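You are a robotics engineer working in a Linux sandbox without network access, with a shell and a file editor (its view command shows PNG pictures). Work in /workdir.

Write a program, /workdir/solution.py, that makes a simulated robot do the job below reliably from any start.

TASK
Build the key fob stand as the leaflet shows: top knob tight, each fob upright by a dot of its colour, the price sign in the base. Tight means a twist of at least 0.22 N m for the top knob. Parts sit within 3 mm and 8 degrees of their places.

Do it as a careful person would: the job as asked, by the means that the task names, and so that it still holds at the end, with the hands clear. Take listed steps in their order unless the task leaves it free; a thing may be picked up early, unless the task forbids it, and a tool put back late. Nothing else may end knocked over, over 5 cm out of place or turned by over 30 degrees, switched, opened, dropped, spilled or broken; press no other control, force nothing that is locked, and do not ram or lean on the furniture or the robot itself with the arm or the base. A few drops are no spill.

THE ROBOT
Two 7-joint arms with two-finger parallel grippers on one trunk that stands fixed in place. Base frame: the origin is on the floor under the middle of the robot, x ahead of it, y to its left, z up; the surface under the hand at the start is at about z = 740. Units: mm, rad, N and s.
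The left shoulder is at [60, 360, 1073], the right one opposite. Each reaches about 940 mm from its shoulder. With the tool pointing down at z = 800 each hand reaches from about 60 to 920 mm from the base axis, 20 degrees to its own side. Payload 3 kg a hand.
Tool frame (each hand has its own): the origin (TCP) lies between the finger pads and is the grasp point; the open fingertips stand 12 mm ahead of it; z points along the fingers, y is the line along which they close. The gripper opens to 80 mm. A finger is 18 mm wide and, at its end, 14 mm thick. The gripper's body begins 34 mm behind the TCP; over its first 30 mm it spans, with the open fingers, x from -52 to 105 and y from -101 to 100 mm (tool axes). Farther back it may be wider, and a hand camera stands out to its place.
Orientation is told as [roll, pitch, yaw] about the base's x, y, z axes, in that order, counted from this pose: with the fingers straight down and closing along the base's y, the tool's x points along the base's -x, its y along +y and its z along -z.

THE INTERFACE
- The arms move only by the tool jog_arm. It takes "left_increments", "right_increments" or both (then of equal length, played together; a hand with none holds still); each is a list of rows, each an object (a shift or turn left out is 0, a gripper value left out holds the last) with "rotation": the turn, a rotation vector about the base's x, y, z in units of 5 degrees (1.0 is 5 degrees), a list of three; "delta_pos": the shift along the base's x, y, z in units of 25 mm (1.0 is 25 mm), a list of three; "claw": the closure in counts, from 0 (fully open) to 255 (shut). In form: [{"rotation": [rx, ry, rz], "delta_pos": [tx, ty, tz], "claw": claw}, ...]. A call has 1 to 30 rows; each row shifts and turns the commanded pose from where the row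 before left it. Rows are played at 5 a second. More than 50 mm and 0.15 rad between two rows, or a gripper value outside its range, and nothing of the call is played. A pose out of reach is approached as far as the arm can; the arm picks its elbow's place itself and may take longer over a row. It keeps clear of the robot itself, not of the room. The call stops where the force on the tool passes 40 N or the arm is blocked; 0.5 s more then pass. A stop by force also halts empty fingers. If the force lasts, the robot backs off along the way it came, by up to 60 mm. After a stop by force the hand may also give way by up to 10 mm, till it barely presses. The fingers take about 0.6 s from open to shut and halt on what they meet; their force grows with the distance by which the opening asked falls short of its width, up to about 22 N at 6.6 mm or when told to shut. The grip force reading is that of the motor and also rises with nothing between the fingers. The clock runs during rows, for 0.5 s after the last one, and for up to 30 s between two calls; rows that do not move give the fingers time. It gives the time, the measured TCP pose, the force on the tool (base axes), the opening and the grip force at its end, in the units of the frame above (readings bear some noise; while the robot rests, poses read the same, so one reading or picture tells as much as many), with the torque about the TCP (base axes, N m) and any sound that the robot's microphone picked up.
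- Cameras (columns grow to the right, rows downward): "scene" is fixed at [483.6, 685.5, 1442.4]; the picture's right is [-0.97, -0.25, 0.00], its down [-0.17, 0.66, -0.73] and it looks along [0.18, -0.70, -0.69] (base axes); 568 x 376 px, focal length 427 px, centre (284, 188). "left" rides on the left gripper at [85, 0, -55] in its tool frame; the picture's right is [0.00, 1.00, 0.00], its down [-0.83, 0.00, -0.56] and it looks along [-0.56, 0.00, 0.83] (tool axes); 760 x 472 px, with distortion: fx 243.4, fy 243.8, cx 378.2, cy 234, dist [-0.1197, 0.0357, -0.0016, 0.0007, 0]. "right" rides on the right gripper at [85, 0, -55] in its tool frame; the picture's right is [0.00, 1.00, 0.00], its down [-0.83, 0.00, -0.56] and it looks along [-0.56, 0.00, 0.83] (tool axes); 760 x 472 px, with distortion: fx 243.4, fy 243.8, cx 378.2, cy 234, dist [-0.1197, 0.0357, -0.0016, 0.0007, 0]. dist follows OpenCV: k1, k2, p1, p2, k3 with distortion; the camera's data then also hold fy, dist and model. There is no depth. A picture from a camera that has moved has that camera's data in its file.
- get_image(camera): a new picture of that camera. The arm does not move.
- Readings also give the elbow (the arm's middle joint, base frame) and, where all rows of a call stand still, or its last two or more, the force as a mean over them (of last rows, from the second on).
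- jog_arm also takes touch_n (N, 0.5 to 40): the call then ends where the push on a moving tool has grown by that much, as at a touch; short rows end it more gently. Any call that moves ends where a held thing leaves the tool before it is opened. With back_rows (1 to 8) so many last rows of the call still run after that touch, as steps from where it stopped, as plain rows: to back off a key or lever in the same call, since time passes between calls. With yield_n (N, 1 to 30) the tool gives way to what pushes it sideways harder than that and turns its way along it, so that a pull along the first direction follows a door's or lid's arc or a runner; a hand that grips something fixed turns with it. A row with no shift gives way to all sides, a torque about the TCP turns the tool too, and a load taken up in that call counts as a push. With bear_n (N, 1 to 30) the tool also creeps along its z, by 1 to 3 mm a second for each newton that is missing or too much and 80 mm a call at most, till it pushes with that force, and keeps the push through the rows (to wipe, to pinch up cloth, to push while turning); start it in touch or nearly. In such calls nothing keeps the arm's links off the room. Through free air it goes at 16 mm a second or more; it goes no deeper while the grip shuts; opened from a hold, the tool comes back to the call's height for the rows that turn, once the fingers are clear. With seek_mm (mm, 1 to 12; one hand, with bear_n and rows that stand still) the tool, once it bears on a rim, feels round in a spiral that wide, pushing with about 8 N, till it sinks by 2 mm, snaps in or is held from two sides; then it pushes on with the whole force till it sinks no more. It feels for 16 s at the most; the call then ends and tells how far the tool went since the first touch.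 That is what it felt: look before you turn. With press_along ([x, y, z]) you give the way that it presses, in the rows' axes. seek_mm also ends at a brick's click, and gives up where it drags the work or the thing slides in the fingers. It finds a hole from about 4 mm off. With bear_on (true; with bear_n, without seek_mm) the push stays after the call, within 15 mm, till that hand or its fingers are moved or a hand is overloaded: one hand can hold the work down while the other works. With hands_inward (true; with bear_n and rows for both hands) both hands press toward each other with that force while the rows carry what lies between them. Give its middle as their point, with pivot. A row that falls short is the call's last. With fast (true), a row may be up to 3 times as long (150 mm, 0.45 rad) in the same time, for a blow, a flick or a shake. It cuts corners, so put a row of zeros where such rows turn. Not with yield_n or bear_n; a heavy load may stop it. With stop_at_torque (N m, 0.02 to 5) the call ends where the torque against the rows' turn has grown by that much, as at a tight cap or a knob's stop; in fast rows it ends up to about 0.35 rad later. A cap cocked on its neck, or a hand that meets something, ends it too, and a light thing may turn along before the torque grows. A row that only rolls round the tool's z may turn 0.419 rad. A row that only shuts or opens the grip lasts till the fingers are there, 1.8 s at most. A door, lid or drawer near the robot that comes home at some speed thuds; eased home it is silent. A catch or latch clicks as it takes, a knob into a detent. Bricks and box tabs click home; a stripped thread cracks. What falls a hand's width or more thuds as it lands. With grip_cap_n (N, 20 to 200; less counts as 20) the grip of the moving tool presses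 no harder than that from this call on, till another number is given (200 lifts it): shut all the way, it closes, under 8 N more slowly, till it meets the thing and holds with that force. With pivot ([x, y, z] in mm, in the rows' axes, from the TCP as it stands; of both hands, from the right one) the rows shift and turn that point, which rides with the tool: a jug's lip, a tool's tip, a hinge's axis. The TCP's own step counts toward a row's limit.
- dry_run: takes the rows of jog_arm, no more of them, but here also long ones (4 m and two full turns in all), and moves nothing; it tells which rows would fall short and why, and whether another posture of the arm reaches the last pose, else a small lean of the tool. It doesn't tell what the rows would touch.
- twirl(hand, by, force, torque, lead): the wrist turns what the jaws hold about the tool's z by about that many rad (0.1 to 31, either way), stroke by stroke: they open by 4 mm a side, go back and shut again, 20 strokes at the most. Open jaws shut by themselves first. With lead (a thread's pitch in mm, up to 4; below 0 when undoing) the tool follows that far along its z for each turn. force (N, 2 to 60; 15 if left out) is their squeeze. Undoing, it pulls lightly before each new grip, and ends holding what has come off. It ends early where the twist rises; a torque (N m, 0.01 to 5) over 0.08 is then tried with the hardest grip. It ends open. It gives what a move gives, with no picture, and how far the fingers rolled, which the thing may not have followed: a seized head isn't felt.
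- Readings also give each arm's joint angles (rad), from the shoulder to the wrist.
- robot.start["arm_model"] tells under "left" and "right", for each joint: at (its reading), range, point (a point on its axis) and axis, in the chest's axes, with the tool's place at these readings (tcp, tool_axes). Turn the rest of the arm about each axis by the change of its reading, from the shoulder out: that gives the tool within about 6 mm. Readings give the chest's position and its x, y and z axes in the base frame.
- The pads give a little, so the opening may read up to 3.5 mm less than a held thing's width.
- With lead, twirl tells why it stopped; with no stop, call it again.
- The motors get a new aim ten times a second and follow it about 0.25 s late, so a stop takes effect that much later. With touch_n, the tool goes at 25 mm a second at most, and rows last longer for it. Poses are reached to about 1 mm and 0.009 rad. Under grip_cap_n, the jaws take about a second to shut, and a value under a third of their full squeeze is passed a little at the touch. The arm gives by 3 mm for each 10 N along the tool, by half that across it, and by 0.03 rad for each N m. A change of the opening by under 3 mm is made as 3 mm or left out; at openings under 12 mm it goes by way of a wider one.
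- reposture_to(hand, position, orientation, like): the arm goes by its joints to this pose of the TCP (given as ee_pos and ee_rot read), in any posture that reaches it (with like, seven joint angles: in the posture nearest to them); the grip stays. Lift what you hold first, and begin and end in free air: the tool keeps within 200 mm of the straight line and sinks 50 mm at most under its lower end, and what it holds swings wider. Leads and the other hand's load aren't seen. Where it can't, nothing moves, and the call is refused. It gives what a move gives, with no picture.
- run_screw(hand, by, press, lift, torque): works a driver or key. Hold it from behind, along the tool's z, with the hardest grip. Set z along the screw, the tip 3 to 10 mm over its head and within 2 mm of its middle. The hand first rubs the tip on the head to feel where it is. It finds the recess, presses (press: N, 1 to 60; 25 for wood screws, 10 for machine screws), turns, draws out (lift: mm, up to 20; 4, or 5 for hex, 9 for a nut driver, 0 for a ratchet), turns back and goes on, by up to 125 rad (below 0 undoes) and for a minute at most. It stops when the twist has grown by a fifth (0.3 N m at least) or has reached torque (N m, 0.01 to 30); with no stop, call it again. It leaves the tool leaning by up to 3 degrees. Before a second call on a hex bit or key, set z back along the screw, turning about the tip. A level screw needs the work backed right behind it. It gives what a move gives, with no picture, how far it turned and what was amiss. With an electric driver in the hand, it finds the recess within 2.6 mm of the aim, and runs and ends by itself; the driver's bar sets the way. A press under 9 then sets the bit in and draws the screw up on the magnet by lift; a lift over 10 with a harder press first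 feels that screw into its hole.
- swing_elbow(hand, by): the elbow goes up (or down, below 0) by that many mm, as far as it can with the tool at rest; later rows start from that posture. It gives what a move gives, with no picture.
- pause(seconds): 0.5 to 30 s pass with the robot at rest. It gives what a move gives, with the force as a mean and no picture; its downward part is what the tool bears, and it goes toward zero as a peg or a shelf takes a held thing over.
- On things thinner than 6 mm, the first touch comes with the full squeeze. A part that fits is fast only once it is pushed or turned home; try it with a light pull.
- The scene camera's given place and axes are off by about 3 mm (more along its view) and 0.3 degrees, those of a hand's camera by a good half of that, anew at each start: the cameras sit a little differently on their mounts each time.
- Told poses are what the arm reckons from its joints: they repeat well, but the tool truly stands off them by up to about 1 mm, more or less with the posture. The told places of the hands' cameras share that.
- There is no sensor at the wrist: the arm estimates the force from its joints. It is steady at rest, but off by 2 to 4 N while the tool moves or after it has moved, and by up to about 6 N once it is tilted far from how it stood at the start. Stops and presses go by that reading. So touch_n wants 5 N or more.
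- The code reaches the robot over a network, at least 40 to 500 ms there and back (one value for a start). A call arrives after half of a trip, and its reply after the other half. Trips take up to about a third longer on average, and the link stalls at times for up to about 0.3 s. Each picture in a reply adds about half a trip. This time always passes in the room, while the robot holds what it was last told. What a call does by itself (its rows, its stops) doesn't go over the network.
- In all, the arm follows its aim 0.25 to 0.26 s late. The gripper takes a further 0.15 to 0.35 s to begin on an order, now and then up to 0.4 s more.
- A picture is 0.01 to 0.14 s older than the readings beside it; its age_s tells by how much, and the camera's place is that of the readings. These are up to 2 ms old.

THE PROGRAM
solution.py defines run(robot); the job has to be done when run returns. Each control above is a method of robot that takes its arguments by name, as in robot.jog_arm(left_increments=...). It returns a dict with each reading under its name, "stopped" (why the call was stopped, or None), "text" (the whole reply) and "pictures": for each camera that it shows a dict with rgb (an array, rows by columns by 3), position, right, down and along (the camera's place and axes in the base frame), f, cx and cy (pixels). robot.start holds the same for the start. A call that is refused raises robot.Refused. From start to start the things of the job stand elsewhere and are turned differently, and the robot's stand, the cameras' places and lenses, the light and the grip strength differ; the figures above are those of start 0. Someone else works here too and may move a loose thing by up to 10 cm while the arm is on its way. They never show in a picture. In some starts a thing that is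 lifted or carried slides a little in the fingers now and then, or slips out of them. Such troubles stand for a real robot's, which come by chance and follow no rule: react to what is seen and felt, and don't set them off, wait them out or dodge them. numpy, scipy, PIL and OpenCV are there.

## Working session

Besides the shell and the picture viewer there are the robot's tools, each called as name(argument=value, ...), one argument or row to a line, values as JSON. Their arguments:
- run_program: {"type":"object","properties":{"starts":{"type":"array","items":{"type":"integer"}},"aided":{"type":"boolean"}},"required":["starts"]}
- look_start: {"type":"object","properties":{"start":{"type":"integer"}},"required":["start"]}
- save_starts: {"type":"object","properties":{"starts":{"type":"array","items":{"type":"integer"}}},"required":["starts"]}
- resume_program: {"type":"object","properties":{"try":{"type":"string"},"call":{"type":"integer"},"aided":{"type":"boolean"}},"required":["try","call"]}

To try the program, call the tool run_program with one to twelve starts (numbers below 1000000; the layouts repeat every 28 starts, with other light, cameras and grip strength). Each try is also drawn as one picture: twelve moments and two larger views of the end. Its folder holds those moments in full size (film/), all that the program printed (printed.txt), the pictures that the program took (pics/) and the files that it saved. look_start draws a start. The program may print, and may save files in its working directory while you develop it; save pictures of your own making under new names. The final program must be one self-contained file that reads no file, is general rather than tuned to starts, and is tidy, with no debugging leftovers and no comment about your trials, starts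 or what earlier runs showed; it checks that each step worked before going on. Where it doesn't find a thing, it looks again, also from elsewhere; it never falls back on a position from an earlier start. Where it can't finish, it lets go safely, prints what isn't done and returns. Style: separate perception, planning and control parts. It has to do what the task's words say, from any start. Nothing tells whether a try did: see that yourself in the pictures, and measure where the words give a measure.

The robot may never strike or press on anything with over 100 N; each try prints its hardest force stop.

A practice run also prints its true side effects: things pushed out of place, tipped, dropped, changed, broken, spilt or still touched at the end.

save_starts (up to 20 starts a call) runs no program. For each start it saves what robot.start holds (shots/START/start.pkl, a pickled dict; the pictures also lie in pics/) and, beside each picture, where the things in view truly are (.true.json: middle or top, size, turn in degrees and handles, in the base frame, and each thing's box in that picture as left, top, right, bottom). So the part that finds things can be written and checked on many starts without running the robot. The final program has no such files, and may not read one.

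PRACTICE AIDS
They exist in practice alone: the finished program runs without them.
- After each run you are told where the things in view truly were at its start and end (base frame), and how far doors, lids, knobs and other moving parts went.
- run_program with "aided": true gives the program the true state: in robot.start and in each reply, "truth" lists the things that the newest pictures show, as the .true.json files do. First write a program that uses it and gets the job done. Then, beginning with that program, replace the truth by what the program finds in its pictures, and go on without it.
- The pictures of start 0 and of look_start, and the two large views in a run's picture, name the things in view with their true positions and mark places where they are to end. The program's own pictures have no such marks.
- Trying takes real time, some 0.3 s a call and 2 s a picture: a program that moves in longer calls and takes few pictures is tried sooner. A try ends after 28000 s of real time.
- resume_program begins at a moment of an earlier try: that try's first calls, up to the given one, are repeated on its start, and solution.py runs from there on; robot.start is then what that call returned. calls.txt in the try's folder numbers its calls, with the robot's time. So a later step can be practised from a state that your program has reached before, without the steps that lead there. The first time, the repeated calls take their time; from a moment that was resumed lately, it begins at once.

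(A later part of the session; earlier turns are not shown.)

```bash
cd /workdir && cat src/c_planning.py
```

```text
# =============================================================================
# Planning
# =============================================================================

TOOL_DOWN = np.diag([-1.0, 1.0, -1.0, 1.0])
FINGER_ROOM = 14.0      # the fingers open this much wider than what they take
UPRIGHT_REACH = 780.0   # from the shoulder, of an upright tool at the height of the knob
LOOSE_HEIGHT = 66.0     # an empty hand stays this high, as loose parts may have been moved
LIMB_RADIUS = 57.0      # room for the forearm around its middle
TIP_CLEARANCE = 0.5     # of the fingertips over what a thin part lies on
STAND_MOVE_COST, RELAY_COST, DEAD_END_COST = 30.0, 25.0, 150.0
STAND_LIFT = 12.0
STAND_SWEEP = 165.0     # free radius that the base needs to turn about its post


def tool_pose(position, yaw=0.0, pitch=0.0):
    """With a positive pitch the hand leans so that its camera is on top."""
    return shift(*position) @ turn("z", yaw) @ turn("y", pitch) @ TOOL_DOWN


def tip_depth(pitch):
    """How far the fingertips reach below the TCP."""
    return 12 * abs(np.cos(np.radians(pitch))) + 9 * abs(np.sin(np.radians(pitch)))


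def lean_of(poses):
    """The shortest rotation from straight down to the way that the tool points."""
    pointing = poses[..., :3, 2]
    angle = np.arccos(np.clip(-pointing[..., 2:], -1, 1))
    return Rotation.from_rotvec(unit(np.cross(-UP, pointing)) * angle)


def at_least(pose, height):
    return raised(pose, max(height - pose[2, 3], 0))


def excess(value, start, scale):
    return (np.maximum(value - start, 0) / scale) ** 2


def ticks(first, second, spacing, below, above):
    """Evenly spaced values that take in the two given, and go on below and above them."""
    low, high = sorted((first, second))
    return np.r_[low - np.arange(below, 0, -spacing), np.linspace(low, high, int((high - low) / spacing) + 2),
                 high + np.arange(spacing, above + 1, spacing)]


def cheapest_way(costs, travel_costs, start, end):
    """The cheapest way from cell to cell of a grid; steps along its first two axes cost extra."""
    costs, travel_costs = np.float32(costs), np.float32(travel_costs)
    to_go, news = np.full_like(costs, np.inf), 0.0
    to_go[end] = 0
    while news < to_go[start]:
        in_place = ndimage.minimum_filter(to_go, (1, 1, 3, 3))
        better = costs + np.minimum(in_place, ndimage.minimum_filter(in_place, (3, 3, 1, 1)) + travel_costs)
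        news, to_go = better[better < to_go].min(initial=np.inf), np.minimum(to_go, better)
    steps = np.array(sorted(itertools.product((-1, 0, 1), repeat=4), key=np.count_nonzero))
    way = [start]
    while way[-1] != end:
        around = np.clip(way[-1] + steps, 0, np.array(costs.shape) - 1)
        way.append(tuple(around[np.argmin(to_go[tuple(around.T)] + travel_costs[way[-1]] * steps[:, :2].any(1))]))
    return np.array(way)


def thinned(spots, costs, count):
    """The cheapest spots that lie well apart."""
    chosen = []
    for spot in spots[np.argsort(costs)]:
        if len(chosen) < count and all(length(spot - other) > 45 for other in chosen):
            chosen.append(spot)
    return chosen


class Reach:
    """The posture that an arm takes for a tool pose with its elbow up, and ways between poses."""
    UPPER_ARM, FOREARM, FOREARM_KINK, WRIST_OFFSET, TOOL_LENGTH = 326.6, 392.8, np.radians(12.1), 88.0, 207.0

    def __init__(self, shoulder):
        self.shoulder = shoulder
        self.easy_yaw = -45.0 * np.sign(shoulder[1])

    def posture(self, poses):
        """The strain of each pose (infinite where it is out of reach) and points along the forearm."""
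        pointing = poses[:, :3, 2]
        flange = poses[:, :3, 3] - self.TOOL_LENGTH * pointing
        offset = ahead = lean_of(poses).apply(unit((flange - self.shoulder) * (1, 1, 0)))
        for _ in range(6):
            wrist = flange - self.WRIST_OFFSET * offset
            span = wrist - self.shoulder
            stretch = length(span)
            corner = (self.FOREARM ** 2 + stretch ** 2 - self.UPPER_ARM ** 2) / (2 * self.FOREARM * stretch)
            slope = np.arcsin(span[:, 2] / stretch) - np.arccos(np.clip(corner, -1, 1)) - self.FOREARM_KINK
            forearm = np.cos(slope)[:, None] * unit(span * (1, 1, 0)) + np.outer(np.sin(slope), UP)
            aside = forearm - (forearm * pointing).sum(1, keepdims=True) * pointing
            forward = (unit(aside) * ahead).sum(1)
            offset = unit(offset + unit(np.where(forward > -0.3, 1, -1)[:, None] * aside + 0.15 * ahead))
        camera_side = -poses[:, :3, 0]
        yaw = np.arctan2((np.cross(camera_side, offset) * pointing).sum(1), (camera_side * offset).sum(1))
        roll = np.abs(wrap(np.degrees(yaw) - self.easy_yaw))
        spare = self.UPPER_ARM + self.FOREARM - stretch
        strain = (excess(-spare, -45, 25) + excess(roll, 90, 60)
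                  + np.minimum(excess(-length(aside), -0.5, 0.2) + excess(-forward, -0.4, 0.4), 4))
        strain[(spare < 4) | (roll > 155) | (pointing[:, 2] > -0.4)] = np.inf
        inward = np.cross(pointing, offset) * np.sign(self.shoulder[1])     # the forearm bulges to this side
        limb = ([flange] + [wrist - back * forearm for back in range(0, 300, 40)]
                + [wrist - back * forearm + bulge * inward for back, bulge in ((0, 70), (60, 62), (120, 45))])
        return strain, np.stack(limb, 1)

    def coordinates(self, pose):
        """Position, lean and yaw; the yaw is counted so that the wrist's limit lies at its ends."""
        lean = lean_of(pose)
        easy = bearing(pose[:3, 3] - self.shoulder) + self.easy_yaw
        yaw = bearing(lean.inv().apply(-pose[:3, 0]))
        return np.r_[pose[:3, 3], lean.as_rotvec(degrees=True), easy + wrap(yaw - easy)]

    @staticmethod
    def pose(coordinates):
        return motion(coordinates[:6]) @ tool_pose((0, 0, 0), coordinates[6])

    @staticmethod
    def swing(change):
        return length(change[3:6]) + abs(change[6])

    def between(self, start, end, stride, swing=7.5, eased=False):
        """Poses from one pose to another, at most `stride` mm and `swing` degrees apart."""
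        first, change = self.coordinates(start), self.coordinates(end) - self.coordinates(start)
        count = max(length(change[:3]) / stride, self.swing(change) / swing)
        if count < 1e-3:
            return []
        speeds = np.ones(int(np.ceil(count)))
        if eased and count > 0.3:
            speeds = np.r_[0.2, 0.6, speeds[1:], 0.6, 0.2]
        steps = first + np.outer(np.cumsum(speeds) / speeds.sum(), change)
        return [self.pose(step) for step in steps]


class Terrain:
    """A height map of all that stands on the table."""

    def __init__(self, bodies, clutter):
        self.known, self.clutter, self._maps = [], list(clutter), {}
        for body in bodies:
            for points in (apply(body.pose, solid.surface(8)) for solid in body.solids if not solid.is_mark):
                self.known.append((outline(points), points[:, 2].max()))

    def heights(self, margin, cluttered):
        if (margin, cluttered) not in self._maps:
            heights = np.full(np.diff(WORK_AREA)[::2].astype(int), TABLE_Z, np.float32)
            for corners, top in sorted(self.known + self.clutter * cluttered, key=lambda patch: patch[1]):
                cells = [np.int32(np.round(8 * (corners - WORK_AREA[::2])[:, ::-1]))]
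                cv2.fillPoly(heights, cells, float(top), shift=3)
                if margin:
                    cv2.polylines(heights, cells, True, float(top), int(2 * margin), shift=3)
            self._maps[margin, cluttered] = heights
        return self._maps[margin, cluttered]

    def depth(self, points, margin, cluttered=True):
        """How deep each set of points sticks in things that are grown sideways by the margin."""
        heights = self.heights(margin, cluttered)
        rows, columns = (np.clip((points[..., axis] + (0.5 - WORK_AREA[2 * axis])).astype(int), 0, size - 1)
                         for axis, size in enumerate(heights.shape))
        return (heights[rows, columns] - points[..., 2]).max(-1)


@lru_cache
def hand_points(opening, spacing):
    return make_hand(opening).surface(spacing)


@dataclass(eq=False)
class Seat:
    """A place for a part on its host, or on the table."""
    host: Body
    local: np.ndarray
    entry: float = 0.0      # this far above its seat the part begins to engage
    slides: bool = False    # on the post it may slide the rest of the way by itself
    steady: bool = True     # the part stays there as it is put
    cost: float = 0.0

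    def pose(self, above=0.0):
        """On a host it is upright, and in line with the point of entry."""
        if not self.host:
            return raised(self.local, above)
        return raised(levelled(self.host.pose @ self.local @ shift(z=self.entry)), above - self.entry)

    def holds(self, part):
        offset = part.pose[:3, 3] - self.pose()[:3, 3]
        return not part.tipped and length(offset[:2]) < 3 and -KNOB_THREAD - 3 < offset[2] < 3


@dataclass(eq=False)
class Hold:
    """A way for the fingers to hold a part."""
    pose: np.ndarray        # of the tool, in the part's frame
    width: float
    cost: float = 0.0
    final: bool = True      # it serves for setting the part in its seat
    shallow: bool = False   # the fingertips go down to what the part lies on
    room: float = FINGER_ROOM

    @property
    def opening(self):
        return min(self.width + self.room, 80)


@dataclass
class Transfer:
    """One way for one arm to take a part to a seat."""
    cost: float
    side: str
    part: Body
    hold: Hold
    seat: Seat
    twin: np.ndarray        # the part's turn on its seat
    drop: float = 0.0       # how far above the seat it has to be let go

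    @property
    def hides_seat(self):
        return "tier" in self.part.name and bool(self.seat.host)

    def pick_pose(self):
        return self.part.pose @ self.hold.pose

    def place_pose(self):
        return self.seat.pose(self.drop) @ self.twin @ self.hold.pose

    def ready_pose(self):
        """Where the tool holds the part just above its seat."""
        clearance = STUD_TOP - POST_TOP + 10 if self.seat.slides else 15
        return raised(self.place_pose(), self.seat.entry - self.drop + clearance)


class Tipping:
    """One finger under the rim of a tier tips it up about its far edge, or lets it down."""
    STEEP = 70.0

    def __init__(self, tier, heading, finger):
        self.radius, self.finger = tier.solids[0].half[0], finger
        self.hinge = shift(*tier.middle[:2], tier.surface(8)[:, 2].min()) @ turn("z", heading) @ shift(-self.radius - 5)

    def tool(self, angle, opening, depth):
        """The pose in which the rim lies this far up the face of the lower finger."""
        lean = np.interp(angle, (0, self.STEEP), (33, 90 - self.STEEP))
        return (self.hinge @ turn("y", -angle) @ shift(2 * self.radius) @ turn("y", angle + lean)
                @ tool_pose((0, 0, 0), -90 * self.finger) @ shift(0, -self.finger * opening / 2, depth - 12))

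    def sweep(self):
        """The way of the open hand from beside the tier to where this stands steeply."""
        angles = np.linspace(np.degrees(np.arcsin(7 / self.radius)), self.STEEP, 7)
        poses = [self.tool(angle, 80, 7) for angle in angles]
        return [shift(*15 * self.hinge[:3, 0]) @ poses[0], *poses]

    def pinch(self, opening=DISC_THICKNESS):
        return self.tool(self.STEEP, opening, 24)

    def seat(self):
        """Where the tier stands before it is let down."""
        return Seat(None, self.hinge @ turn("y", -self.STEEP) @ shift(self.radius), steady=False)


def twins(part):
    """The turns after which a part looks the same."""
    spins = [turn("z", angle) for angle in np.arange(0, 360, part.symmetry or 15)]
    return np.array(spins + [spin @ end_for_end(part) for spin in spins] * part.reversible)


def holds_for(part):
    """The holds for a part, leaving out their twins. One that has tipped over needs more of them."""
    width, point = part.grip_width, part.grip_height * UP
    pitches = (-24, -22, -27, -18, -45) if part.flat else (0, 15, 30, 38, 45, -15, -30)
    yaws = (0,) if part.flat else np.arange(0, part.symmetry or 15, 15)
    holds = [Hold(tool_pose(point, yaw, pitch), width, abs(pitch) / 150) for yaw in yaws for pitch in pitches]
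    if not part.tipped or len(yaws) > 1:
        return holds
    if not part.reversible:
        holds += [replace(hold, pose=end_for_end(part) @ hold.pose, final=False) for hold in holds]
    half_thickness, side_top = part.solids[0].half[0], part.solids[0].frame[2, 3] + part.solids[0].half[2]

    def standoff(pitch):
        return np.sign(pitch) * max(tip_depth(90 - pitch) + (TIP_CLEARANCE if part.flat else 4) - half_thickness, 0)

    for pitch, room in itertools.product((-40, *range(-135, -29, 15), *range(30, 136, 15)), (FINGER_ROOM, 6)):
        for height in (side_top - (2 if part.flat else 8), side_top / 2):
            final = -45 <= pitch < 0 and height != side_top / 2
            holds.append(Hold(tool_pose((standoff(pitch), 0, height), 0, pitch), width, 1 + 3 * (room < FINGER_ROOM),
                              final, part.flat, room))
    if part.flat:
        holds += [Hold(tool_pose(point, 0, pitch), width, 0.5, pitch == -35) for pitch in (-35, *range(-90, 91, 30))]
        holds += [Hold(tool_pose(side_top * 0.7 * UP, 90, pitch) @ shift(z=-10), 2 * half_thickness, 6, False)
                  for pitch in range(0, 360, 30)]
    lengthwise = shift(z=part.height / 2) @ turn("x", 90)
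    pitches = (*range(-135, -44, 15), *range(45, 136, 15))
    return holds + [Hold(lengthwise @ tool_pose((standoff(pitch), 0, 0), 0, pitch), part.height, 5, False, part.flat)
                    for pitch in pitches if part.flat or abs(pitch) == 90]


def resting_attitudes(part, may_lie):
    """Attitudes in which to set a part down, and whether it stays so. From a steep one it falls flat."""
    headings = np.arange(0, part.symmetry or 1, 15)
    attitudes = [] if part.flat else [(turn("z", heading), True) for heading in headings]
    if part.flat or may_lie and not part.symmetry:
        slants = [turn("z", 68 * side) if part.flat else turn("y", 20 * side) for side in (0, -1, 1)]
        for heading, slant in itertools.product(range(0, 360, 20), slants):
            attitude = turn("z", heading) @ turn("y", 90) @ slant @ shift(z=-part.height / 2)
            lowest = apply(attitude @ inverse(part.pose), part.surface(4))[:, 2].min()
            attitudes.append((raised(attitude, -lowest), slant is slants[0]))
    return attitudes


def stack_seat(bench, part):
    foot = BASE_THICKNESS + sum(below.height for below in bench.stack[:bench.stack.index(part)])
    if part is bench.knob:
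        return Seat(bench.base, shift(z=foot + KNOB_THREAD), STUD_TOP - foot - KNOB_THREAD)
    return Seat(bench.base, shift(z=foot), POST_TOP - foot, slides=True)


def all_seats(bench):
< truncated lines 318-464 >
...                        for yaw in range(0, 360, 15) for pitch in (0, -20, 20, -30, 35, 45)])
            for side, costs in self.rate(np.array([presses, shift(*pull) @ presses]), 0, terrain).items():
                cost, press = min(zip(costs.max(0), presses), key=lambda one: one[0])
                if then < now and np.isfinite(cost):
                    hold = Hold(inverse(start) @ press, 0, shallow=True, room=0)
                    found.append((cost + then + length(pull) / 100, side, hold, pull))
        tier.move_to(start)
        return [way[1:] for way in sorted(found, key=lambda way: way[0])]

    def way_back(self, transfer):
        """The transfer that puts the part back where it is now, unless it has tipped over."""
        part, host = transfer.part, self.bench.host_of(transfer.part)
        seat = Seat(host, inverse(host.pose) @ part.pose, self.lift(part) - 6) if host else Seat(None, part.pose)
        return None if part.tipped else replace(transfer, seat=seat, twin=np.eye(4), drop=0.0)

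    def way_down(self, side, part, hold):
        """The transfer that sets a held part down on a free spot nearby, in an attitude that suits the hold."""
        as_it_is = shift(*-np.r_[part.middle[:2], part.surface(4)[:, 2].min()]) @ part.pose
        seats = self.table_seats(part, resting_attitudes(part, True) + [(as_it_is, False)])
        if not seats:
            return None
        costs = self.rate_seats(part, hold, seats, self.terrain(part))[0][side]
        transfers = [Transfer(cost + 3 * (not seat.steady) + 2 * (tilt(seat.local) > 6), side, part, hold, seat, twin)
                     for seat, row in zip(seats, costs) for twin, cost in zip(twins(part), row) if np.isfinite(cost)]
        for transfer in transfers:
            offset, spin = step_between(part.pose @ hold.pose, transfer.place_pose())
            transfer.cost += length(offset) / 150 + length(spin) / 90
        return min(transfers, key=lambda transfer: transfer.cost, default=None)

    def lift(self, part):
        """How far a part has to rise straight up to come free."""
        host = self.bench.host_of(part)
        return 6.0 + (max(Terrain([host], []).depth(part.pose[None, :3, 3], 3), 0) if host else 0.0)

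    def headroom(self, side, poses, opening, margin):
        """How far the empty hand could sink from each pose and still keep the margin from all things."""
        terrain, swept = self.terrain(), placed(poses, hand_points(round(opening), 12))
        return -np.max([terrain.depth(swept, margin) + margin - 2, TABLE_Z + LOOSE_HEIGHT - swept[..., 2].min(1),
                        terrain.depth(self.reach[side].posture(poses)[1], 80, False) + 65], 0)

    def route(self, side, start, end, opening):
        """Corners of a way for the empty hand: up, across at the least safe height, and down."""
        way = np.array([start] + self.reach[side].between(start, end, 15, 6))
        height = (way[:, 2, 3] - self.headroom(side, way, opening, 14)).max()
        return [at_least(start, height), at_least(end, height), end]

    def carry_route(self, transfer, start):
        """Poses, a row apart, that keep the part low and over bare table, where a fall does least harm."""
        part, reach, terrain = transfer.part, self.reach[transfer.side], self.terrain(transfer.part)
        first, last = reach.coordinates(start), reach.coordinates(transfer.ready_pose())
        xs, ys = (ticks(first[axis], last[axis], 20, 160, 160) for axis in (0, 1))
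        zs = ticks(first[2], last[2], 15, 0, 210)
        attitudes = np.linspace(first[3:], last[3:], int(reach.swing(last - first) / 8) + 2)
        spots = np.stack(np.meshgrid(xs, ys, zs[0], indexing="ij"), -1).reshape(-1, 3)
        hand = hand_points(round(transfer.hold.width), 12)
        load = apply(inverse(part.pose @ transfer.hold.pose), part.surface(12))
        costs = []
        for attitude in (reach.pose(np.r_[0, 0, 0, angles]) for angles in attitudes):
            poses = np.array([attitude] * len(spots))
            poses[:, :3, 3] = spots
            strain, limb = reach.posture(poses)
            swept = placed(poses, np.vstack([hand - 4 * attitude[2, :3], load]))
            tight = np.maximum(terrain.depth(swept, 6, False) + 2,
                               terrain.depth(limb, LIMB_RADIUS, False) + LIMB_RADIUS)
            easy = np.maximum(terrain.depth(swept, 25), terrain.depth(limb, 80, False) + 60)
            easy += np.clip(5 + easy / 5, 4, 12)
            costs.append(np.minimum(strain / 30, 300)[:, None]
                         + 300 * (zs - zs[0] < tight[:, None]) + 15 * (zs - zs[0] < easy[:, None]))
        falls = np.maximum(zs - first[2] + apply(start, load)[:, 2].min() - TABLE_Z, 0)
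        costs = (np.array(costs) * (1 + falls / 300)).transpose(1, 2, 0).reshape(len(xs), len(ys), len(zs), -1)
        harm = self.harm(spots, terrain, part.solids[0].half[0]).reshape(len(xs), len(ys))
        risk = np.dstack([(0.5 + fall / 60) * (0.1 + ndimage.gaussian_filter(harm, 1.3 + fall / 80, mode="nearest"))
                          for fall in falls])[..., None].repeat(len(attitudes), 3)
        cells = [(*(np.abs(values - value).argmin() for values, value in zip((xs, ys, zs), end)), index)
                 for end, index in ((first, 0), (last, len(attitudes) - 1))]
        # A part that falls while it travels sideways is likelier to tip over; a flat one tips anyway.
        x, y, z, attitude = cheapest_way(costs + risk * (0.7 if part.flat else 0.15),
                                         risk * (0.3 if part.flat else 0.85), *cells).T
        way = np.vstack([np.c_[xs[x], ys[y], zs[z], attitudes[attitude]], last])
        return [reach.pose(step) for step in ndimage.convolve1d(way, (0.25, 0.5, 0.25), 0, mode="nearest")]

    def harm(self, spots, terrain, radius):
        """How bad it is if a thing of that radius falls on each spot."""
        heights = terrain.depth(spots[:, None] * (1, 1, 0), round(radius) + 8) - TABLE_Z
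        beyond = -np.array([cv2.pointPolygonTest(self.bench.table, tuple(spot[:2]), True) for spot in spots])
        return 0.25 * (heights > 0) + 1.0 * (heights > BASE_THICKNESS + 3) + np.clip((beyond - 10) / 15, 0, 4)

    def hover(self, pose, opening):
        """The lowest pose straight above this one at which the hand is clear of everything."""
        overlap = self.terrain().depth(placed(pose[None], hand_points(opening, 6)), 12, False)[0]
        return raised(pose, np.clip(overlap + 8, 25, 70))

    def viewpoint(self, side, target, aside=0.0, back=110.0, above=120.0):
        """A pose from which that hand's camera looks down on the target; for a far one the hand leans."""
        reach = self.reach[side]
        frame = shift(*target) @ turn("z", bearing(target - reach.shoulder))
        leans = np.arange(0, 46, 5)
        poses = np.array([frame @ turn("y", -lean) @ turn("z", aside) @ tool_pose((-back, 0, above)) for lean in leans])
        for _ in range(2):
            poses[:, 2, 3] -= np.minimum(self.headroom(side, poses, 80, 25), 0)
        return poses[np.argmin(reach.posture(poses)[0] + leans / 8)]

    def rack_side(self):
        return min(self.reach, key=lambda side: length(self.reach[side].shoulder - self.bench.rack.middle))

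    def knob_in_reach(self):
        post = self.bench.base.middle
        return any(length((post - reach.shoulder)[:2]) < UPRIGHT_REACH for reach in self.reach.values())

    def knob_grip(self, turn_by=0.0, spot=None):
        """The arm, and its hold on the stand, for turning the knob clockwise by that much, here and at the spot."""
        base, knob = self.bench.base, self.bench.knob
        point = apply(knob.pose, knob.grip_height * UP)
        spots = np.array([point[:2], point[:2] if spot is None else spot])
        side = min(self.reach, key=lambda one: (one != self.rack_side())
                   + max(length(spots - self.reach[one].shoulder[:2]).max(), UPRIGHT_REACH - 20))
        reach = self.reach[side]
        pose = tool_pose(point, bearing(point - reach.shoulder) + reach.easy_yaw + turn_by / 2)
        return side, Hold(inverse(levelled(base.pose)) @ pose, knob.grip_width)

    def post_grips(self, goal):
        """Arms and grips for carrying the base to the goal by its post, the best first."""
        base = self.bench.base
        grips = np.array([tool_pose(base.grip_height * UP, yaw, pitch)
                          for yaw in range(0, 360, 90) for pitch in range(-45, 50, 15)])
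        terrain = Terrain([body for body in self.bench.bodies if body is not base], self.bench.clutter)
        here, there = (self.rate(pose @ grips, 28, terrain) for pose in (base.pose, goal))
        rated = [(cost, side, grip) for side in here for cost, grip in zip(here[side] + there[side], grips)]
        return [(side, grip) for cost, side, grip in sorted(rated, key=lambda one: one[0]) if np.isfinite(cost)]

    def free_spots(self, spots, terrain, room, inset):
        """Which spots have this free radius and lie this far within the table."""
        inside = np.array([cv2.pointPolygonTest(self.bench.table, tuple(spot), True) for spot in spots])
        return (inside > inset) & (terrain.depth(np.c_[spots, np.full(len(spots), TABLE_Z)][:, None], room) <= 0)

    def table_seats(self, part, attitudes):
        """Free places for the part on the table; roomy ones that both arms reach are best."""
        terrain, radius = self.terrain(part), round(max(part.solids[0].half[0], part.height / 2))
        spots = np.mgrid[slice(*WORK_AREA[:2], 10), slice(*WORK_AREA[2:], 10)].reshape(2, -1).T
        spots = spots[self.free_spots(spots, terrain, radius + 15, radius)]
        costs = np.max([length(spots - reach.shoulder[:2]) for reach in self.reach.values()], 0)
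        for room in (75, 110):
            costs -= 60 * self.free_spots(spots, terrain, room, 40)
        return [Seat(None, shift(*spot, TABLE_Z) @ attitude, steady=steady)
                for spot in thinned(spots, costs, 8) for attitude, steady in attitudes]

    def stand_spots(self, room):
        """Spots for the post that have this free radius and a free way to them, the handiest first."""
        base, terrain = self.bench.base, self.terrain(self.bench.base)
        here = base.pose[:2, 3]
        spots = here + np.mgrid[-250:251:10, -300:301:10].reshape(2, -1).T
        inset = min(110, cv2.pointPolygonTest(self.bench.table, tuple(here), True) - 1)
        spots = spots[self.free_spots(spots, terrain, room, inset)]
        ways = np.array([shift(*(spot - here)) for spot in spots]).reshape(-1, 4, 4)
        points = np.vstack([body.surface(12) for body in base.family() if body.pose[2, 3] < TABLE_Z + 50])
        free = terrain.depth(placed(ways, points), 10) < 4
        for share in np.linspace(0.1, 0.9, 9):
            free &= terrain.depth(placed(np.eye(4) + share * (ways - np.eye(4)), points), 3) < 4
        spots = spots[free]
        distances = {side: length(spots - reach.shoulder[:2]) for side, reach in self.reach.items()}
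        costs = (2 * excess(np.minimum(*distances.values()), UPRIGHT_REACH - 28, 25) + length(spots - here) / 150
                 + excess(distances[self.rack_side()], 700, 120))
        return thinned(spots, costs, 24)

    def assembly_cost(self, parts):
        """What it would take to put these parts on the post where it stands now."""
        starts, total = [part.pose for part in parts], 0.0
        for part in parts:
            seat = stack_seat(self.bench, part)
            costs = [transfer.cost for transfer in self.transfers(part, [seat])]
            total += min(costs or [RELAY_COST + self.pick_cost(part), DEAD_END_COST])
            part.move_to(seat.pose())
        for part, start in zip(parts, starts):
            part.move_to(start)
        return total + (not self.knob_in_reach()) * (10 if len(parts) > 2 else 2 * DEAD_END_COST)

    def better_spot(self, parts):
        """A spot to which the base should go before these parts are put on its post, or None."""
        base, start = self.bench.base, self.bench.base.pose
        easy = any(transfer.cost < 5 for transfer in self.transfers(parts[0], [stack_seat(self.bench, parts[0])]))
        if len(parts) < 2 or easy and (len(parts) > 2 or self.knob_in_reach()):
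            return None
        best, least = None, self.assembly_cost(parts) - 2
        for count, spot in enumerate(self.stand_spots(0)):
            if count >= 8 and least < DEAD_END_COST - 2:
                break
            base.move_to(shift(*(spot - start[:2, 3])) @ start)
            cost = self.assembly_cost(parts)
            if cost < least and self.post_grips(start):
                best, least = spot, cost
        base.move_to(start)
        return best

    def stand_goal(self, part, groups):
        """A pose for the stand at which this part, and most of those after it, can go to their seats; or None."""
        base, start = self.bench.base, self.bench.base.pose
        heading, spots = bearing(start[:3, 0]), self.stand_spots(STAND_SWEEP)
        goals = [(spot, self.stand_turn(spot, groups)) for spot in spots[:1] if not part.tipped]
        goals += [(spot, angle) for spot in spots[:3] for angle in range(0, 286, 40)]
        goals += [(spot, 0) for spot in self.stand_spots(0)]
        best, least = None, self.outlook(part, groups[0]) - 1
        for spot, angle in goals:
            base.move_to(shift(*spot, TABLE_Z) @ turn("z", heading - angle))
            cost = self.outlook(part, groups[0])
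            if cost < least:
                best, least = base.pose, cost
                if cost < STAND_MOVE_COST and not part.tipped:
                    break
        base.move_to(start)
        return best

    def stand_turn(self, spot, groups):
        """The clockwise turn at that spot that brings most of the next seats within easy reach."""
        base = self.bench.base
        side = self.rack_side()
        start, grip, best = base.pose, tool_pose(self.bench.fobs[0].grip_height * UP, 180, -24), []
        for angle in range(0, 286, 15):
            base.move_to(shift(*spot, TABLE_Z) @ turn("z", bearing(start[:3, 0]) - angle))
            terrain, gain = self.terrain(), -angle / 720
            for seats in groups:
                places = [seat.pose()[:3, 3] for seat in seats]
                poses = np.array([shift(*place) @ turn("z", bearing(place - base.middle)) @ grip for place in places])
                strain, limb = self.reach[side].posture(poses)
                easy = (strain < 4.5) & (terrain.depth(limb, LIMB_RADIUS, False) < -LIMB_RADIUS - 2)
                easy &= np.isfinite(self.reach[side].posture(shift(*12 * unit(base.middle - self.reach[side].shoulder))
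                                                             @ poses)[0])
                gain += (1 - strain[easy] / 20).sum()
                if not easy.all():
                    break
            best.append((gain, angle))
        base.move_to(start)
        return max(best)[1]
```

```bash
cd /workdir && cat src/a_model.py
```

```text
"""Builds the key fob stand of the leaflet with two arms and their hand cameras.

Sections: geometry, model of the parts, perception, planning, control, the job.
Lengths are in mm, angles in degrees, poses are 4 x 4 matrices in the base frame.
"""
import itertools
from contextlib import contextmanager
from dataclasses import dataclass, field, replace
from functools import cached_property, lru_cache

import cv2
import numpy as np
from scipy import ndimage
from scipy.spatial.transform import Rotation

# =============================================================================
# Geometry
# =============================================================================

UP = np.array([0.0, 0.0, 1.0])


def shift(x=0.0, y=0.0, z=0.0):
    pose = np.eye(4)
    pose[:3, 3] = x, y, z
    return pose


def turn(axis, angle):
    i, j = {"x": (1, 2), "y": (2, 0), "z": (0, 1)}[axis]
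    cos, sin = np.cos(np.radians(angle)), np.sin(np.radians(angle))
    pose = np.eye(4)
    pose[[i, i, j, j], [i, j, i, j]] = cos, -sin, sin, cos
    return pose


def motion(step):
    """The pose for a shift (first three numbers) and a rotation vector (last three)."""
    pose = shift(*step[:3])
    pose[:3, :3] = Rotation.from_rotvec(step[3:], degrees=True).as_matrix()
    return pose


def step_between(start, end):
    """Shift and rotation vector, in base axes, that lead from one pose to another."""
    spin = Rotation.from_matrix(end[:3, :3] @ start[:3, :3].T).as_rotvec(degrees=True)
    return end[:3, 3] - start[:3, 3], spin


def raised(pose, height):
    return shift(z=height) @ pose


def apply(pose, points):
    return points @ pose[:3, :3].T + pose[:3, 3]


def placed(poses, points):
    """The points at each of many poses."""
    return np.float32(points) @ np.float32(poses[:, :3, :3].transpose(0, 2, 1)) + np.float32(poses[:, None, :3, 3])


def inverse(pose):
    return np.linalg.inv(pose)


def length(vectors):
    return np.sqrt(np.einsum("...i,...i", vectors, vectors))


def unit(vectors):
    return vectors / np.maximum(length(vectors), 1e-9)[..., None]


def wrap(angle, period=360.0):
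    return (angle + period / 2) % period - period / 2


def bearing(vectors):
    return np.degrees(np.arctan2(vectors[..., 1], vectors[..., 0]))


def levelled(pose):
    return shift(*pose[:3, 3]) @ turn("z", bearing(pose[:3, 0]))


def tilt(pose):
    return np.degrees(np.arccos(np.clip(pose[2, 2], -1, 1)))


# =============================================================================
# Model of the parts and of the hand
# =============================================================================

TABLE_Z = 740.0

# Mean and spread of (log brightness, log red/green, log green/blue), relative to the table top.
TONES = {
    "table": ((0.0, 0.0, 0.0), (0.5, 0.06, 0.07)),
    "pad": ((-1.2, 0.05, 0.08), (0.4, 0.06, 0.07)),
    "white": ((0.8, 0.07, 0.1), (0.25, 0.06, 0.06)),
    "walnut": ((-0.6, 0.33, 0.25), (0.5, 0.09, 0.09)),
    "beech": ((0.1, 0.22, 0.36), (0.55, 0.06, 0.09)),
    "orange": ((-0.4, 0.66, 0.65), (0.55, 0.13, 0.2)),
    "yellow": ((-0.2, 0.3, 1.2), (0.55, 0.1, 0.35)),
    "red": ((-0.5, 0.85, 0.2), (0.6, 0.25, 0.12)),
    "blue": ((-0.4, -0.25, -0.38), (0.6, 0.17, 0.16)),
    "green": ((-0.4, -0.35, 0.48), (0.6, 0.22, 0.15)),
    "bore": ((-2.1, 0.4, 0.3), (0.4, 0.25, 0.3)),
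    "slot": ((-0.9, 0.28, 0.46), (0.3, 0.06, 0.09)),
}
COLOURS = list(TONES)
TONE_MEANS = np.array([mean for mean, _ in TONES.values()], np.float32)
TONE_SPREADS = np.array([spread for _, spread in TONES.values()], np.float32)
TABLE = COLOURS.index("table")
PLAIN = [COLOURS.index(name) for name in ("table", "pad")]
HOLLOW = [COLOURS.index(name) for name in ("bore", "slot")]
UNKNOWN = -1


@dataclass(eq=False)
class Solid:
    """A box, or a cylinder about its z axis. One without thickness is a mark on a surface."""
    frame: np.ndarray
    half: np.ndarray
    colour: int
    round: bool

    @property
    def is_mark(self):
        return self.half[2] < 0.1

    def edges(self, spacing, eye=None):
        """Points and tangents along the edges, and along the outline as seen from `eye`."""
        points, tangents = [], []

        def line(middle, axis):
            count = int(np.clip(2 * self.half[axis] / spacing, 1, 60))
            along = np.outer((np.arange(count) + 0.5) * 2 / count - 1, np.eye(3)[axis])
            points.append(middle + along * self.half)
            tangents.append(np.tile(np.eye(3)[axis], (count, 1)))

        ends = (0,) if self.is_mark else (-1, 1)
        if self.round:
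            radius = self.half[0]
            count = 4 * int(np.clip(np.pi * radius / 2 / spacing, 2, 40))
            angles = np.arange(count) * 2 * np.pi / count
            ring = np.c_[np.cos(angles), np.sin(angles), 0 * angles]
            for end in ends:
                points.append(radius * ring + end * self.half[2] * UP)
                tangents.append(np.cross(UP, ring))
            if eye is not None:
                eye = apply(inverse(self.frame), eye)
                aside = np.arccos(radius / max(length(eye[:2]), radius))
                angles = np.arctan2(eye[1], eye[0]) + np.array([-aside, aside])
            for angle in angles if self.half[2] > spacing else ():
                line(radius * np.array([np.cos(angle), np.sin(angle), 0]), 2)
        else:
            for side, end in itertools.product((-1, 1), ends):
                line(self.half * (0, side, end), 0)
                line(self.half * (side, 0, end), 1)
                if end:
                    line(self.half * (side, end, 0), 2)
        return apply(self.frame, np.vstack(points)), np.vstack(tangents) @ self.frame[:3, :3].T

    def surface(self, spacing):
        ticks = [np.linspace(-1, 1, int(2 * half / spacing) + 2) for half in self.half]
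        cube = np.stack(np.meshgrid(*ticks), -1).reshape(-1, 3)
        cube = cube[np.abs(cube).max(1) == 1]
        if self.round:
            cube[:, :2] = unit(cube[:, :2]) * np.abs(cube[:, :2]).max(1, keepdims=True)
        return apply(self.frame, cube * self.half)


def box(colour, xs, ys, zs, frame=np.eye(4), round=False):
    """Each extent is a (low, high) pair, or a size that is centred on zero."""
    spans = np.array([(-s / 2, s / 2) if np.isscalar(s) else sorted(s) for s in (xs, ys, zs)], float)
    colour = UNKNOWN if colour is None else COLOURS.index(colour)
    return Solid(frame @ shift(*spans.mean(1)), np.ptp(spans, axis=1) / 2, colour, round)


def cylinder(colour, diameter, zs, frame=np.eye(4)):
    return box(colour, diameter, diameter, zs, frame, round=True)


def mark(z):
    return z - 0.05, z + 0.05


@dataclass(eq=False)
class Body:
    """A rigid thing. Its origin is under its middle, and z is up when it stands as it should."""
    name: str
    solids: list
    height: float = 0.0
    symmetry: float = 360.0    # it looks the same after this turn about z; 0 for round things
    reversible: bool = False   # it looks the same upside down
    grip_width: float = 0.0
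    grip_height: float = 0.0
    delicacy: float = 1.0      # how much it matters that it is set down gently
    telltales: tuple = ()      # what tells its ends apart: a dark point, a plain point and the way that both face
    pose: np.ndarray = field(default_factory=shift)
    riders: list = field(default_factory=list)

    def family(self):
        return [self] + [body for rider in self.riders for body in rider.family()]

    def move_to(self, pose):
        change = pose @ inverse(self.pose)
        for body in self.family():
            body.pose = change @ body.pose

    def surface(self, spacing):
        return apply(self.pose, np.vstack([solid.surface(spacing) for solid in self.solids if not solid.is_mark]))

    @property
    def middle(self):
        return apply(self.pose, UP * self.height / 2)

    @property
    def flat(self):
        return self.solids[0].half[0] < 5

    @property
    def tipped(self):
        return bool(tilt(self.pose) > 6)

    @property
    def overturned(self):
        return bool(tilt(self.pose) > 135)


BASE_THICKNESS, POST_TOP, STUD_TOP, KNOB_THREAD = 24.0, 200.0, 215.0, 6.0
DISC_THICKNESS, SLOT_DEPTH = 16.0, 12.0
RACK_THICKNESS, RACK_FLOOR = 14.0, 4.0
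SIGN_SLOT = shift(x=-118.0, z=BASE_THICKNESS - SLOT_DEPTH)
UPRIGHT_DISC = turn("y", 90)
# Colour: tier, distance of the slots from the post, distance of the dots, bearing of the first.
FOB_PLACES = {
    "red": ("large tier", 76.0, 64.0, 0),
    "blue": ("large tier", 76.0, 64.0, 45),
    "green": ("small tier", 40.0, 28.0, 0),
}


def make_base():
    """The origin is under the post, and the sign's slot lies toward -x."""
    return Body("base", [
        box("walnut", (-135, 75), 150, (0, BASE_THICKNESS)),
        box("bore", 7.7, 51, mark(SLOT_DEPTH), SIGN_SLOT),
        box("beech", 14, 14, (BASE_THICKNESS, POST_TOP)),
        cylinder(None, 6, (POST_TOP, STUD_TOP)),
    ], STUD_TOP, grip_width=14, grip_height=POST_TOP - 16)


def make_sleeve(name, colour, height):
    solids = [cylinder(colour, 32, (0, height))] + [cylinder("bore", 20.1, mark(z)) for z in (0, height)]
    return Body(name, solids, height, symmetry=0, reversible=True, grip_width=32,
                grip_height=max(height - 6, 18))


def make_tier(name, diameter):
    solids = [cylinder("beech", diameter, (0, DISC_THICKNESS)),
              cylinder("beech", 34, (DISC_THICKNESS, 30)),
              box("slot", 14.5, 14.5, mark(30))]
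    for colour, (tier, slot, dot, first) in FOB_PLACES.items():
        for angle in range(first, 360, 90) if tier == name else ():
            solids.append(box("slot", 7.7, 29, mark(DISC_THICKNESS), turn("z", angle) @ shift(slot)))
            solids.append(cylinder(colour, 9, mark(DISC_THICKNESS), turn("z", angle) @ shift(dot)))
    return Body(name, solids, 30, symmetry=90, grip_width=34, grip_height=32, delicacy=3)


def make_knob():
    solids = [cylinder("walnut", 36, (1, 22)), cylinder("walnut", 33, (0, 24))]
    hole = tuple(((0, 0, 0), (x, y, 0), -UP) for x in (-7, 7) for y in (-7, 7))
    return Body("knob", solids, 24, symmetry=0, grip_width=36, grip_height=17, telltales=hole)


def make_fob(colour):
    """Like the sign, it faces along x. It has a ring on top and an emblem on each face."""
    return Body(f"{colour} fob", [
        box(colour, 7, 28, (0, 32)),
        cylinder(colour, 28, 7, shift(z=32) @ UPRIGHT_DISC),
        cylinder(None, 21, 2.5, shift(z=57.5) @ UPRIGHT_DISC),
        *(cylinder(None, 15, mark(face), shift(z=28) @ UPRIGHT_DISC) for face in (-3.5, 3.5)),
    ], 68, symmetry=180, grip_width=28, grip_height=39)


def make_rack():
    rack = Body("rack", [box("beech", 156, 180, (0, RACK_THICKNESS))], RACK_THICKNESS)
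    for (column, colour), row in itertools.product(enumerate(FOB_PLACES), range(4)):
        fob = make_fob(colour)
        fob.pose = shift(40 * row - 60, 62 - 62 * column, RACK_FLOOR)
        rack.riders.append(fob)
    return rack


def make_sign():
    """Its top corners are cut off, and its heading is printed near the top of each face."""
    solids = [box("yellow", 7, 50, (0, 36)), box("yellow", 7, 42, (36, 40))]
    solids += [box("yellow", 7, 5.6, 5.6, shift(0, y, 36) @ turn("x", 45)) for y in (-21, 21)]
    heading = tuple(((3.5 * side, y, 32.5), (3.5 * side, y, 7.5), (side, 0, 0))
                    for side in (-1, 1) for y in range(-18, 19, 4))
    return Body("sign", solids, 40, symmetry=180, grip_width=50, grip_height=34, telltales=heading)


def make_holder():
    return Body("holder", [box("beech", 36, 72, (0, RACK_THICKNESS))], RACK_THICKNESS, symmetry=180,
                riders=[replace(make_sign(), pose=shift(z=RACK_FLOOR))])


def make_hand(opening, pose=np.eye(4)):
    """The gripper with its camera and the arm's last link, in the tool frame."""
    gap = opening / 2
    solids = [box(None, 42, 206, (-100, -34)),
              box(None, (-52, -21), 36, (-80, -46)),
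              box(None, (77, 113), 28, (-83, -49)),
              box(None, (21, 55), 28, (-100, -80)),
              box(None, (55, 80), 28, (-92, -68)),
              cylinder(None, 92, (-260, -105)),
              box(None, 70, (0, 100), (-165, -120)),
              box(None, 40, (-100, 0), (-125, -100))]
    for side in (-1, 1):
        solids.append(box(None, 18, (side * gap, side * (gap + 14)), (-10, 12)))
        solids.append(box(None, 21, (side * (gap + 3), side * (gap + 27)), (-34, -10)))
    return Body("hand", solids, pose=pose)


def make_pads(opening, pose):
    """The camera's side of the dark finger pads; their uneven faces and their roots are masked."""
    gap, solids = opening / 2, []
    for side in (-1, 1):
        solids.append(box("pad", (0, 8.75), (side * (gap + 0.5), side * (gap + 9.4)), (-7, 9.5)))
        solids.append(box(None, 19, (side * (gap - 1), side * (gap + 1.5)), (-8, 10)))
        solids.append(box(None, 19, (side * (gap - 1), side * (gap + 14)), (-10, -4)))
    return Body("pads", solids, pose=pose)


class Scene:
    """The solids of some bodies where they stand now, for casting rays and taking distances."""

    def __init__(self, bodies):
        self.solids = [solid for body in bodies for solid in body.solids]
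        frames = np.array([body.pose @ solid.frame for body in bodies for solid in body.solids])
        self.axes, self.centres = frames[:, :3, :3], frames[:, :3, 3]
        self.half = np.array([solid.half for solid in self.solids])
        self.round = np.array([solid.round for solid in self.solids])
        self.colours = np.array([solid.colour for solid in self.solids] + [TABLE])

    def cast(self, origin, directions):
        """Depth and index of the solid that each ray meets first; -1 stands for the table behind."""
        toward = self.centres - origin
        near = (toward @ directions.T) ** 2 > (length(toward) ** 2 - length(self.half) ** 2)[:, None]
        solid, ray = np.nonzero(near)
        start = np.einsum("sji,sj->si", self.axes, -toward)[solid]
        heading = np.einsum("kji,kj->ki", self.axes[solid], directions[ray]) + 1e-12
        half, round = self.half[solid], self.round[solid]
        middle, spread = -start / heading, half / np.abs(heading)
        speed = (heading[round, :2] ** 2).sum(1)
        closest = -(start[round, :2] * heading[round, :2]).sum(1) / speed
        chord = closest ** 2 - ((start[round, :2] ** 2).sum(1) - half[round, 0] ** 2) / speed
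        middle[round, :2] = closest[:, None]
        spread[round, :2] = (np.sign(chord) * np.sqrt(np.abs(chord)))[:, None]
        entry, leave = (middle - spread).max(1), (middle + spread).min(1)
        hits = np.flatnonzero((entry > 0) & (entry < leave))
        hits = hits[np.argsort(-entry[hits])]
        depth, first = np.full(len(directions), np.inf), np.full(len(directions), -1)
        depth[ray[hits]], first[ray[hits]] = entry[hits], solid[hits]
        return depth, first

    def covers(self, point, margin=5.0):
        local = np.einsum("sji,sj->si", self.axes, point - self.centres)
        local[self.round, :2] = length(local[self.round, :2])[:, None]
        return bool((np.abs(local) < self.half + margin).all(1).any())
```

```bash
cd /workdir && sed -n 316,466p src/c_planning.py
```

```text
def all_seats(bench):
    """The seats for each kind of part."""
    seats = {part.name: [stack_seat(bench, part)] for part in bench.stack}
    for colour, (tier, distance, _, first) in FOB_PLACES.items():
        slot = shift(distance, 0, DISC_THICKNESS - SLOT_DEPTH)
        seats[f"{colour} fob"] = [Seat(bench.named(tier), turn("z", angle) @ slot, SLOT_DEPTH)
                                  for angle in range(first, 360, 90)]
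    return seats | {"sign": [Seat(bench.base, SIGN_SLOT, SLOT_DEPTH)]}


class Planner:
    """Chooses arms, grips, ways and places from what is known of the bench."""

    def __init__(self, bench, shoulders):
        self.bench = bench
        self.reach = {side: Reach(shoulder) for side, shoulder in shoulders.items()}
        self.failures = []

    def terrain(self, without=None):
        return Terrain(self.bench.besides(without), self.bench.clutter)

    def avoid(self, side, pose):
        self.failures.append((side, pose, self.bench.base.pose))

    def wariness(self, side, poses):
        """The cost of poses like those that have failed while the stand stood where it is now."""
        def alike(first, second):
            return ((length(first[..., :3, 3] - second[:3, 3]) < 15)
                    & ((first[..., :3, :3] * second[:3, :3]).sum((-1, -2)) > 1 + 2 * np.cos(np.radians(10))))

        return sum(8.0 * alike(poses, pose) for one, pose, stand in self.failures
                   if one == side and alike(stand, self.bench.base.pose))

    def rate(self, poses, opening, terrain, rise=40.0, slant=0.4):
        """For each arm, the cost of working at each pose and above it; infinite where it cannot."""
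        costs = {side: np.full(poses.shape[:-2], np.inf) for side in self.reach}
        usable = (poses[..., 2, 2] < -0.4) & (np.abs(poses[..., 2, 1]) < slant)
        if not usable.any():
            return costs
        poses = poses[usable]
        hand = placed(poses, hand_points(opening, 8))
        crowding = sum(np.clip((terrain.depth(hand, margin) + 4) / 12, 0, 1) * weight
                       for margin, weight in ((4, 4.0), (12, 1.5), (25, 0.7)))
        crowding[terrain.depth(hand, 0, False) >= 0] = np.inf
        in_table = TABLE_Z - hand[..., 2].min(1)
        close = np.isfinite(crowding) & (terrain.depth(hand, 4, False) > np.maximum(in_table + 0.1, -4))
        overlap = terrain.depth(placed(poses[close], hand_points(opening, 2.5)), 0, False)
        crowding[close] += np.where(overlap < 0, excess(overlap, -3, 2), np.inf)
        for side, reach in self.reach.items():
            strain, limb = reach.posture(poses)
            nearest = terrain.depth(limb, LIMB_RADIUS, False)
            squeeze = (np.where(nearest > -LIMB_RADIUS, np.inf, excess(nearest, -85, 15))
                       + 2.0 * (terrain.depth(limb, 80) > -65) + 1.0 * (terrain.depth(limb, 115) > -65))
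            strain = np.maximum(strain, reach.posture(raised(poses, rise))[0])
            costs[side][usable] = crowding + squeeze + strain + self.wariness(side, poses)
        return costs

    def rate_seats(self, part, hold, seats, terrain):
        """For each arm, seat and twin, the cost of letting go there; and how far the part then has to slide."""
        poses = np.array([seat.pose() for seat in seats])[:, None] @ twins(part) @ hold.pose
        drops = np.zeros(poses.shape[:2])
        for index, seat in enumerate(seats):
            if seat.slides:
                hand = placed(poses[index], hand_points(hold.opening, 6))
                drops[index] = np.maximum(terrain.depth(hand, 4, False) + 6, 0)
        poses[..., 2, 3] += drops
        engaged = drops <= np.array([[max(seat.entry - 15, 0)] for seat in seats])
        falls = np.where(engaged, excess(drops, 40, 75) * part.delicacy, np.inf)
        return {side: costs + falls for side, costs in self.rate(poses, hold.opening, terrain, 60).items()}, drops

    def transfers(self, part, seats):
        """The ways to take the part to one of the seats, the best first."""
        terrain, turns, found = self.terrain(part), twins(part), []
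        for hold in holds_for(part):
            grips = turns @ hold.pose
            picks = self.rate(part.pose @ grips, hold.opening, terrain) if hold.final or not seats[0].host else {}
            if not np.isfinite(list(picks.values())).any():
                continue
            places, drops = self.rate_seats(part, hold, seats, terrain)
            for side, (index, seat) in itertools.product(picks, enumerate(seats)):
                swings = bearing((seat.pose() @ grips)[:, :3, 1]) - bearing((part.pose @ grips)[:, None, :3, 1])
                costs = picks[side][:, None] + places[side][index] + hold.cost + seat.cost + np.abs(wrap(swings)) / 400
                pick, place = divmod(np.argmin(costs), len(turns))
                if np.isfinite(costs[pick, place]):
                    found.append(Transfer(costs[pick, place], side, part, replace(hold, pose=grips[pick]), seat,
                                          turns[place] @ inverse(turns[pick]), drops[index, place]))
        return sorted(found, key=lambda transfer: transfer.cost)

    def prospects(self, part, poses, seats):
        """The cost of taking the part from each pose to a seat; one out of reach can be brought into reach."""
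        terrain, least = self.terrain(part), np.full(len(poses), np.inf)
        for hold in (hold for hold in holds_for(part) if hold.final):
            places, _ = self.rate_seats(part, hold, seats, terrain)
            grips = np.array(poses)[:, None] @ twins(part) @ hold.pose
            for side, picks in self.rate(grips, hold.opening, terrain).items():
                least = np.minimum(least, picks.min(1) + hold.cost + min(places[side].min(), STAND_MOVE_COST))
        return least

    def pick_cost(self, part):
        """The cost of taking the part up in any way at all."""
        terrain = self.terrain(part)
        rated = [self.rate(part.pose @ twins(part) @ hold.pose, hold.opening, terrain) for hold in holds_for(part)]
        return min(costs[side].min() for costs in rated for side in costs)

    def outlook(self, part, seats):
        """Like the prospect from where the part is, but finite as long as it can be taken up."""
        prospect = self.prospects(part, [part.pose], seats)[0]
        return prospect if np.isfinite(prospect) else 3 * STAND_MOVE_COST + self.pick_cost(part)

    def relays(self, part, seats):
        """Ways to set the part down on the table so that it is easier to take on from there, the best first."""
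        if part.flat and not part.tipped:
            return []
        stops = self.table_seats(part, resting_attitudes(part, part.tipped))
        now, *prospects = self.prospects(part, [part.pose] + [stop.pose() for stop in stops], seats)
        for stop, prospect in zip(stops, prospects):
            stop.cost = prospect if stop.steady else DEAD_END_COST / 2
        stops = sorted((stop for stop in stops if stop.cost < now - 3), key=lambda stop: stop.cost)
        return stops and (self.transfers(part, stops[:12]) or self.transfers(part, stops[::3]))

    def turnovers(self, tier):
        """Ways to right a tier, the best first: cost, arm, finger, and the headings for tipping it up and down."""
        headings, fingers, found = range(0, 360, 20), (-1, 1), []
        sweeps = np.array([[Tipping(tier, heading, finger).sweep() for heading in headings] for finger in fingers])
        for side, costs in self.rate(sweeps, 80, self.terrain(tier), 20, 0.6).items():
            for finger, ups, downs in zip(fingers, costs.max(-1), costs.max(-1)[::-1]):
                found += [(first + second - abs(wrap(up - down)) / 200, side, finger, up, down)
                          for up, first in zip(headings, ups) for down, second in zip(headings, downs)]
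        return sorted(way for way in found if np.isfinite(way[0]))

    def drags(self, tier, seats):
        """Ways to pull a tier with the fingertips to where it is easier to take, the best first: arm, hold and pull."""
        def ease():
            return (self.turnovers(tier) + [(np.inf,)])[0][0] if tier.overturned else self.outlook(tier, seats)

        start, radius, terrain, found = tier.pose, round(tier.solids[0].half[0]), self.terrain(tier), []
        top = apply(start, UP * DISC_THICKNESS * (not tier.overturned))
        pulls = np.array([np.outer(range(30, 200, 10), turn("z", heading)[:2, 0]) for heading in range(0, 360, 10)])
        free = [self.free_spots(top[:2] + line, terrain, radius + 4, -np.inf) for line in pulls]
        pulls = pulls[np.minimum.accumulate(free, 1)]
        pulls = pulls[self.free_spots(top[:2] + pulls, terrain, radius + 4, 20)]
        distances = np.min([length(top[:2] + pulls - reach.shoulder[:2]) for reach in self.reach.values()], 0)
        now = ease()
        for pull in thinned(pulls, distances + 0.7 * length(pulls), 16):
            tier.move_to(shift(*pull) @ start)
            point, then = top + np.r_[unit(pull), 0] * (radius - 10) * (not tier.overturned), ease()
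            presses = np.array([tool_pose(point + (tip_depth(pitch) + TIP_CLEARANCE) * UP, yaw, pitch)
                                for yaw in range(0, 360, 15) for pitch in (0, -20, 20, -30, 35, 45)])
            for side, costs in self.rate(np.array([presses, shift(*pull) @ presses]), 0, terrain).items():
                cost, press = min(zip(costs.max(0), presses), key=lambda one: one[0])
```

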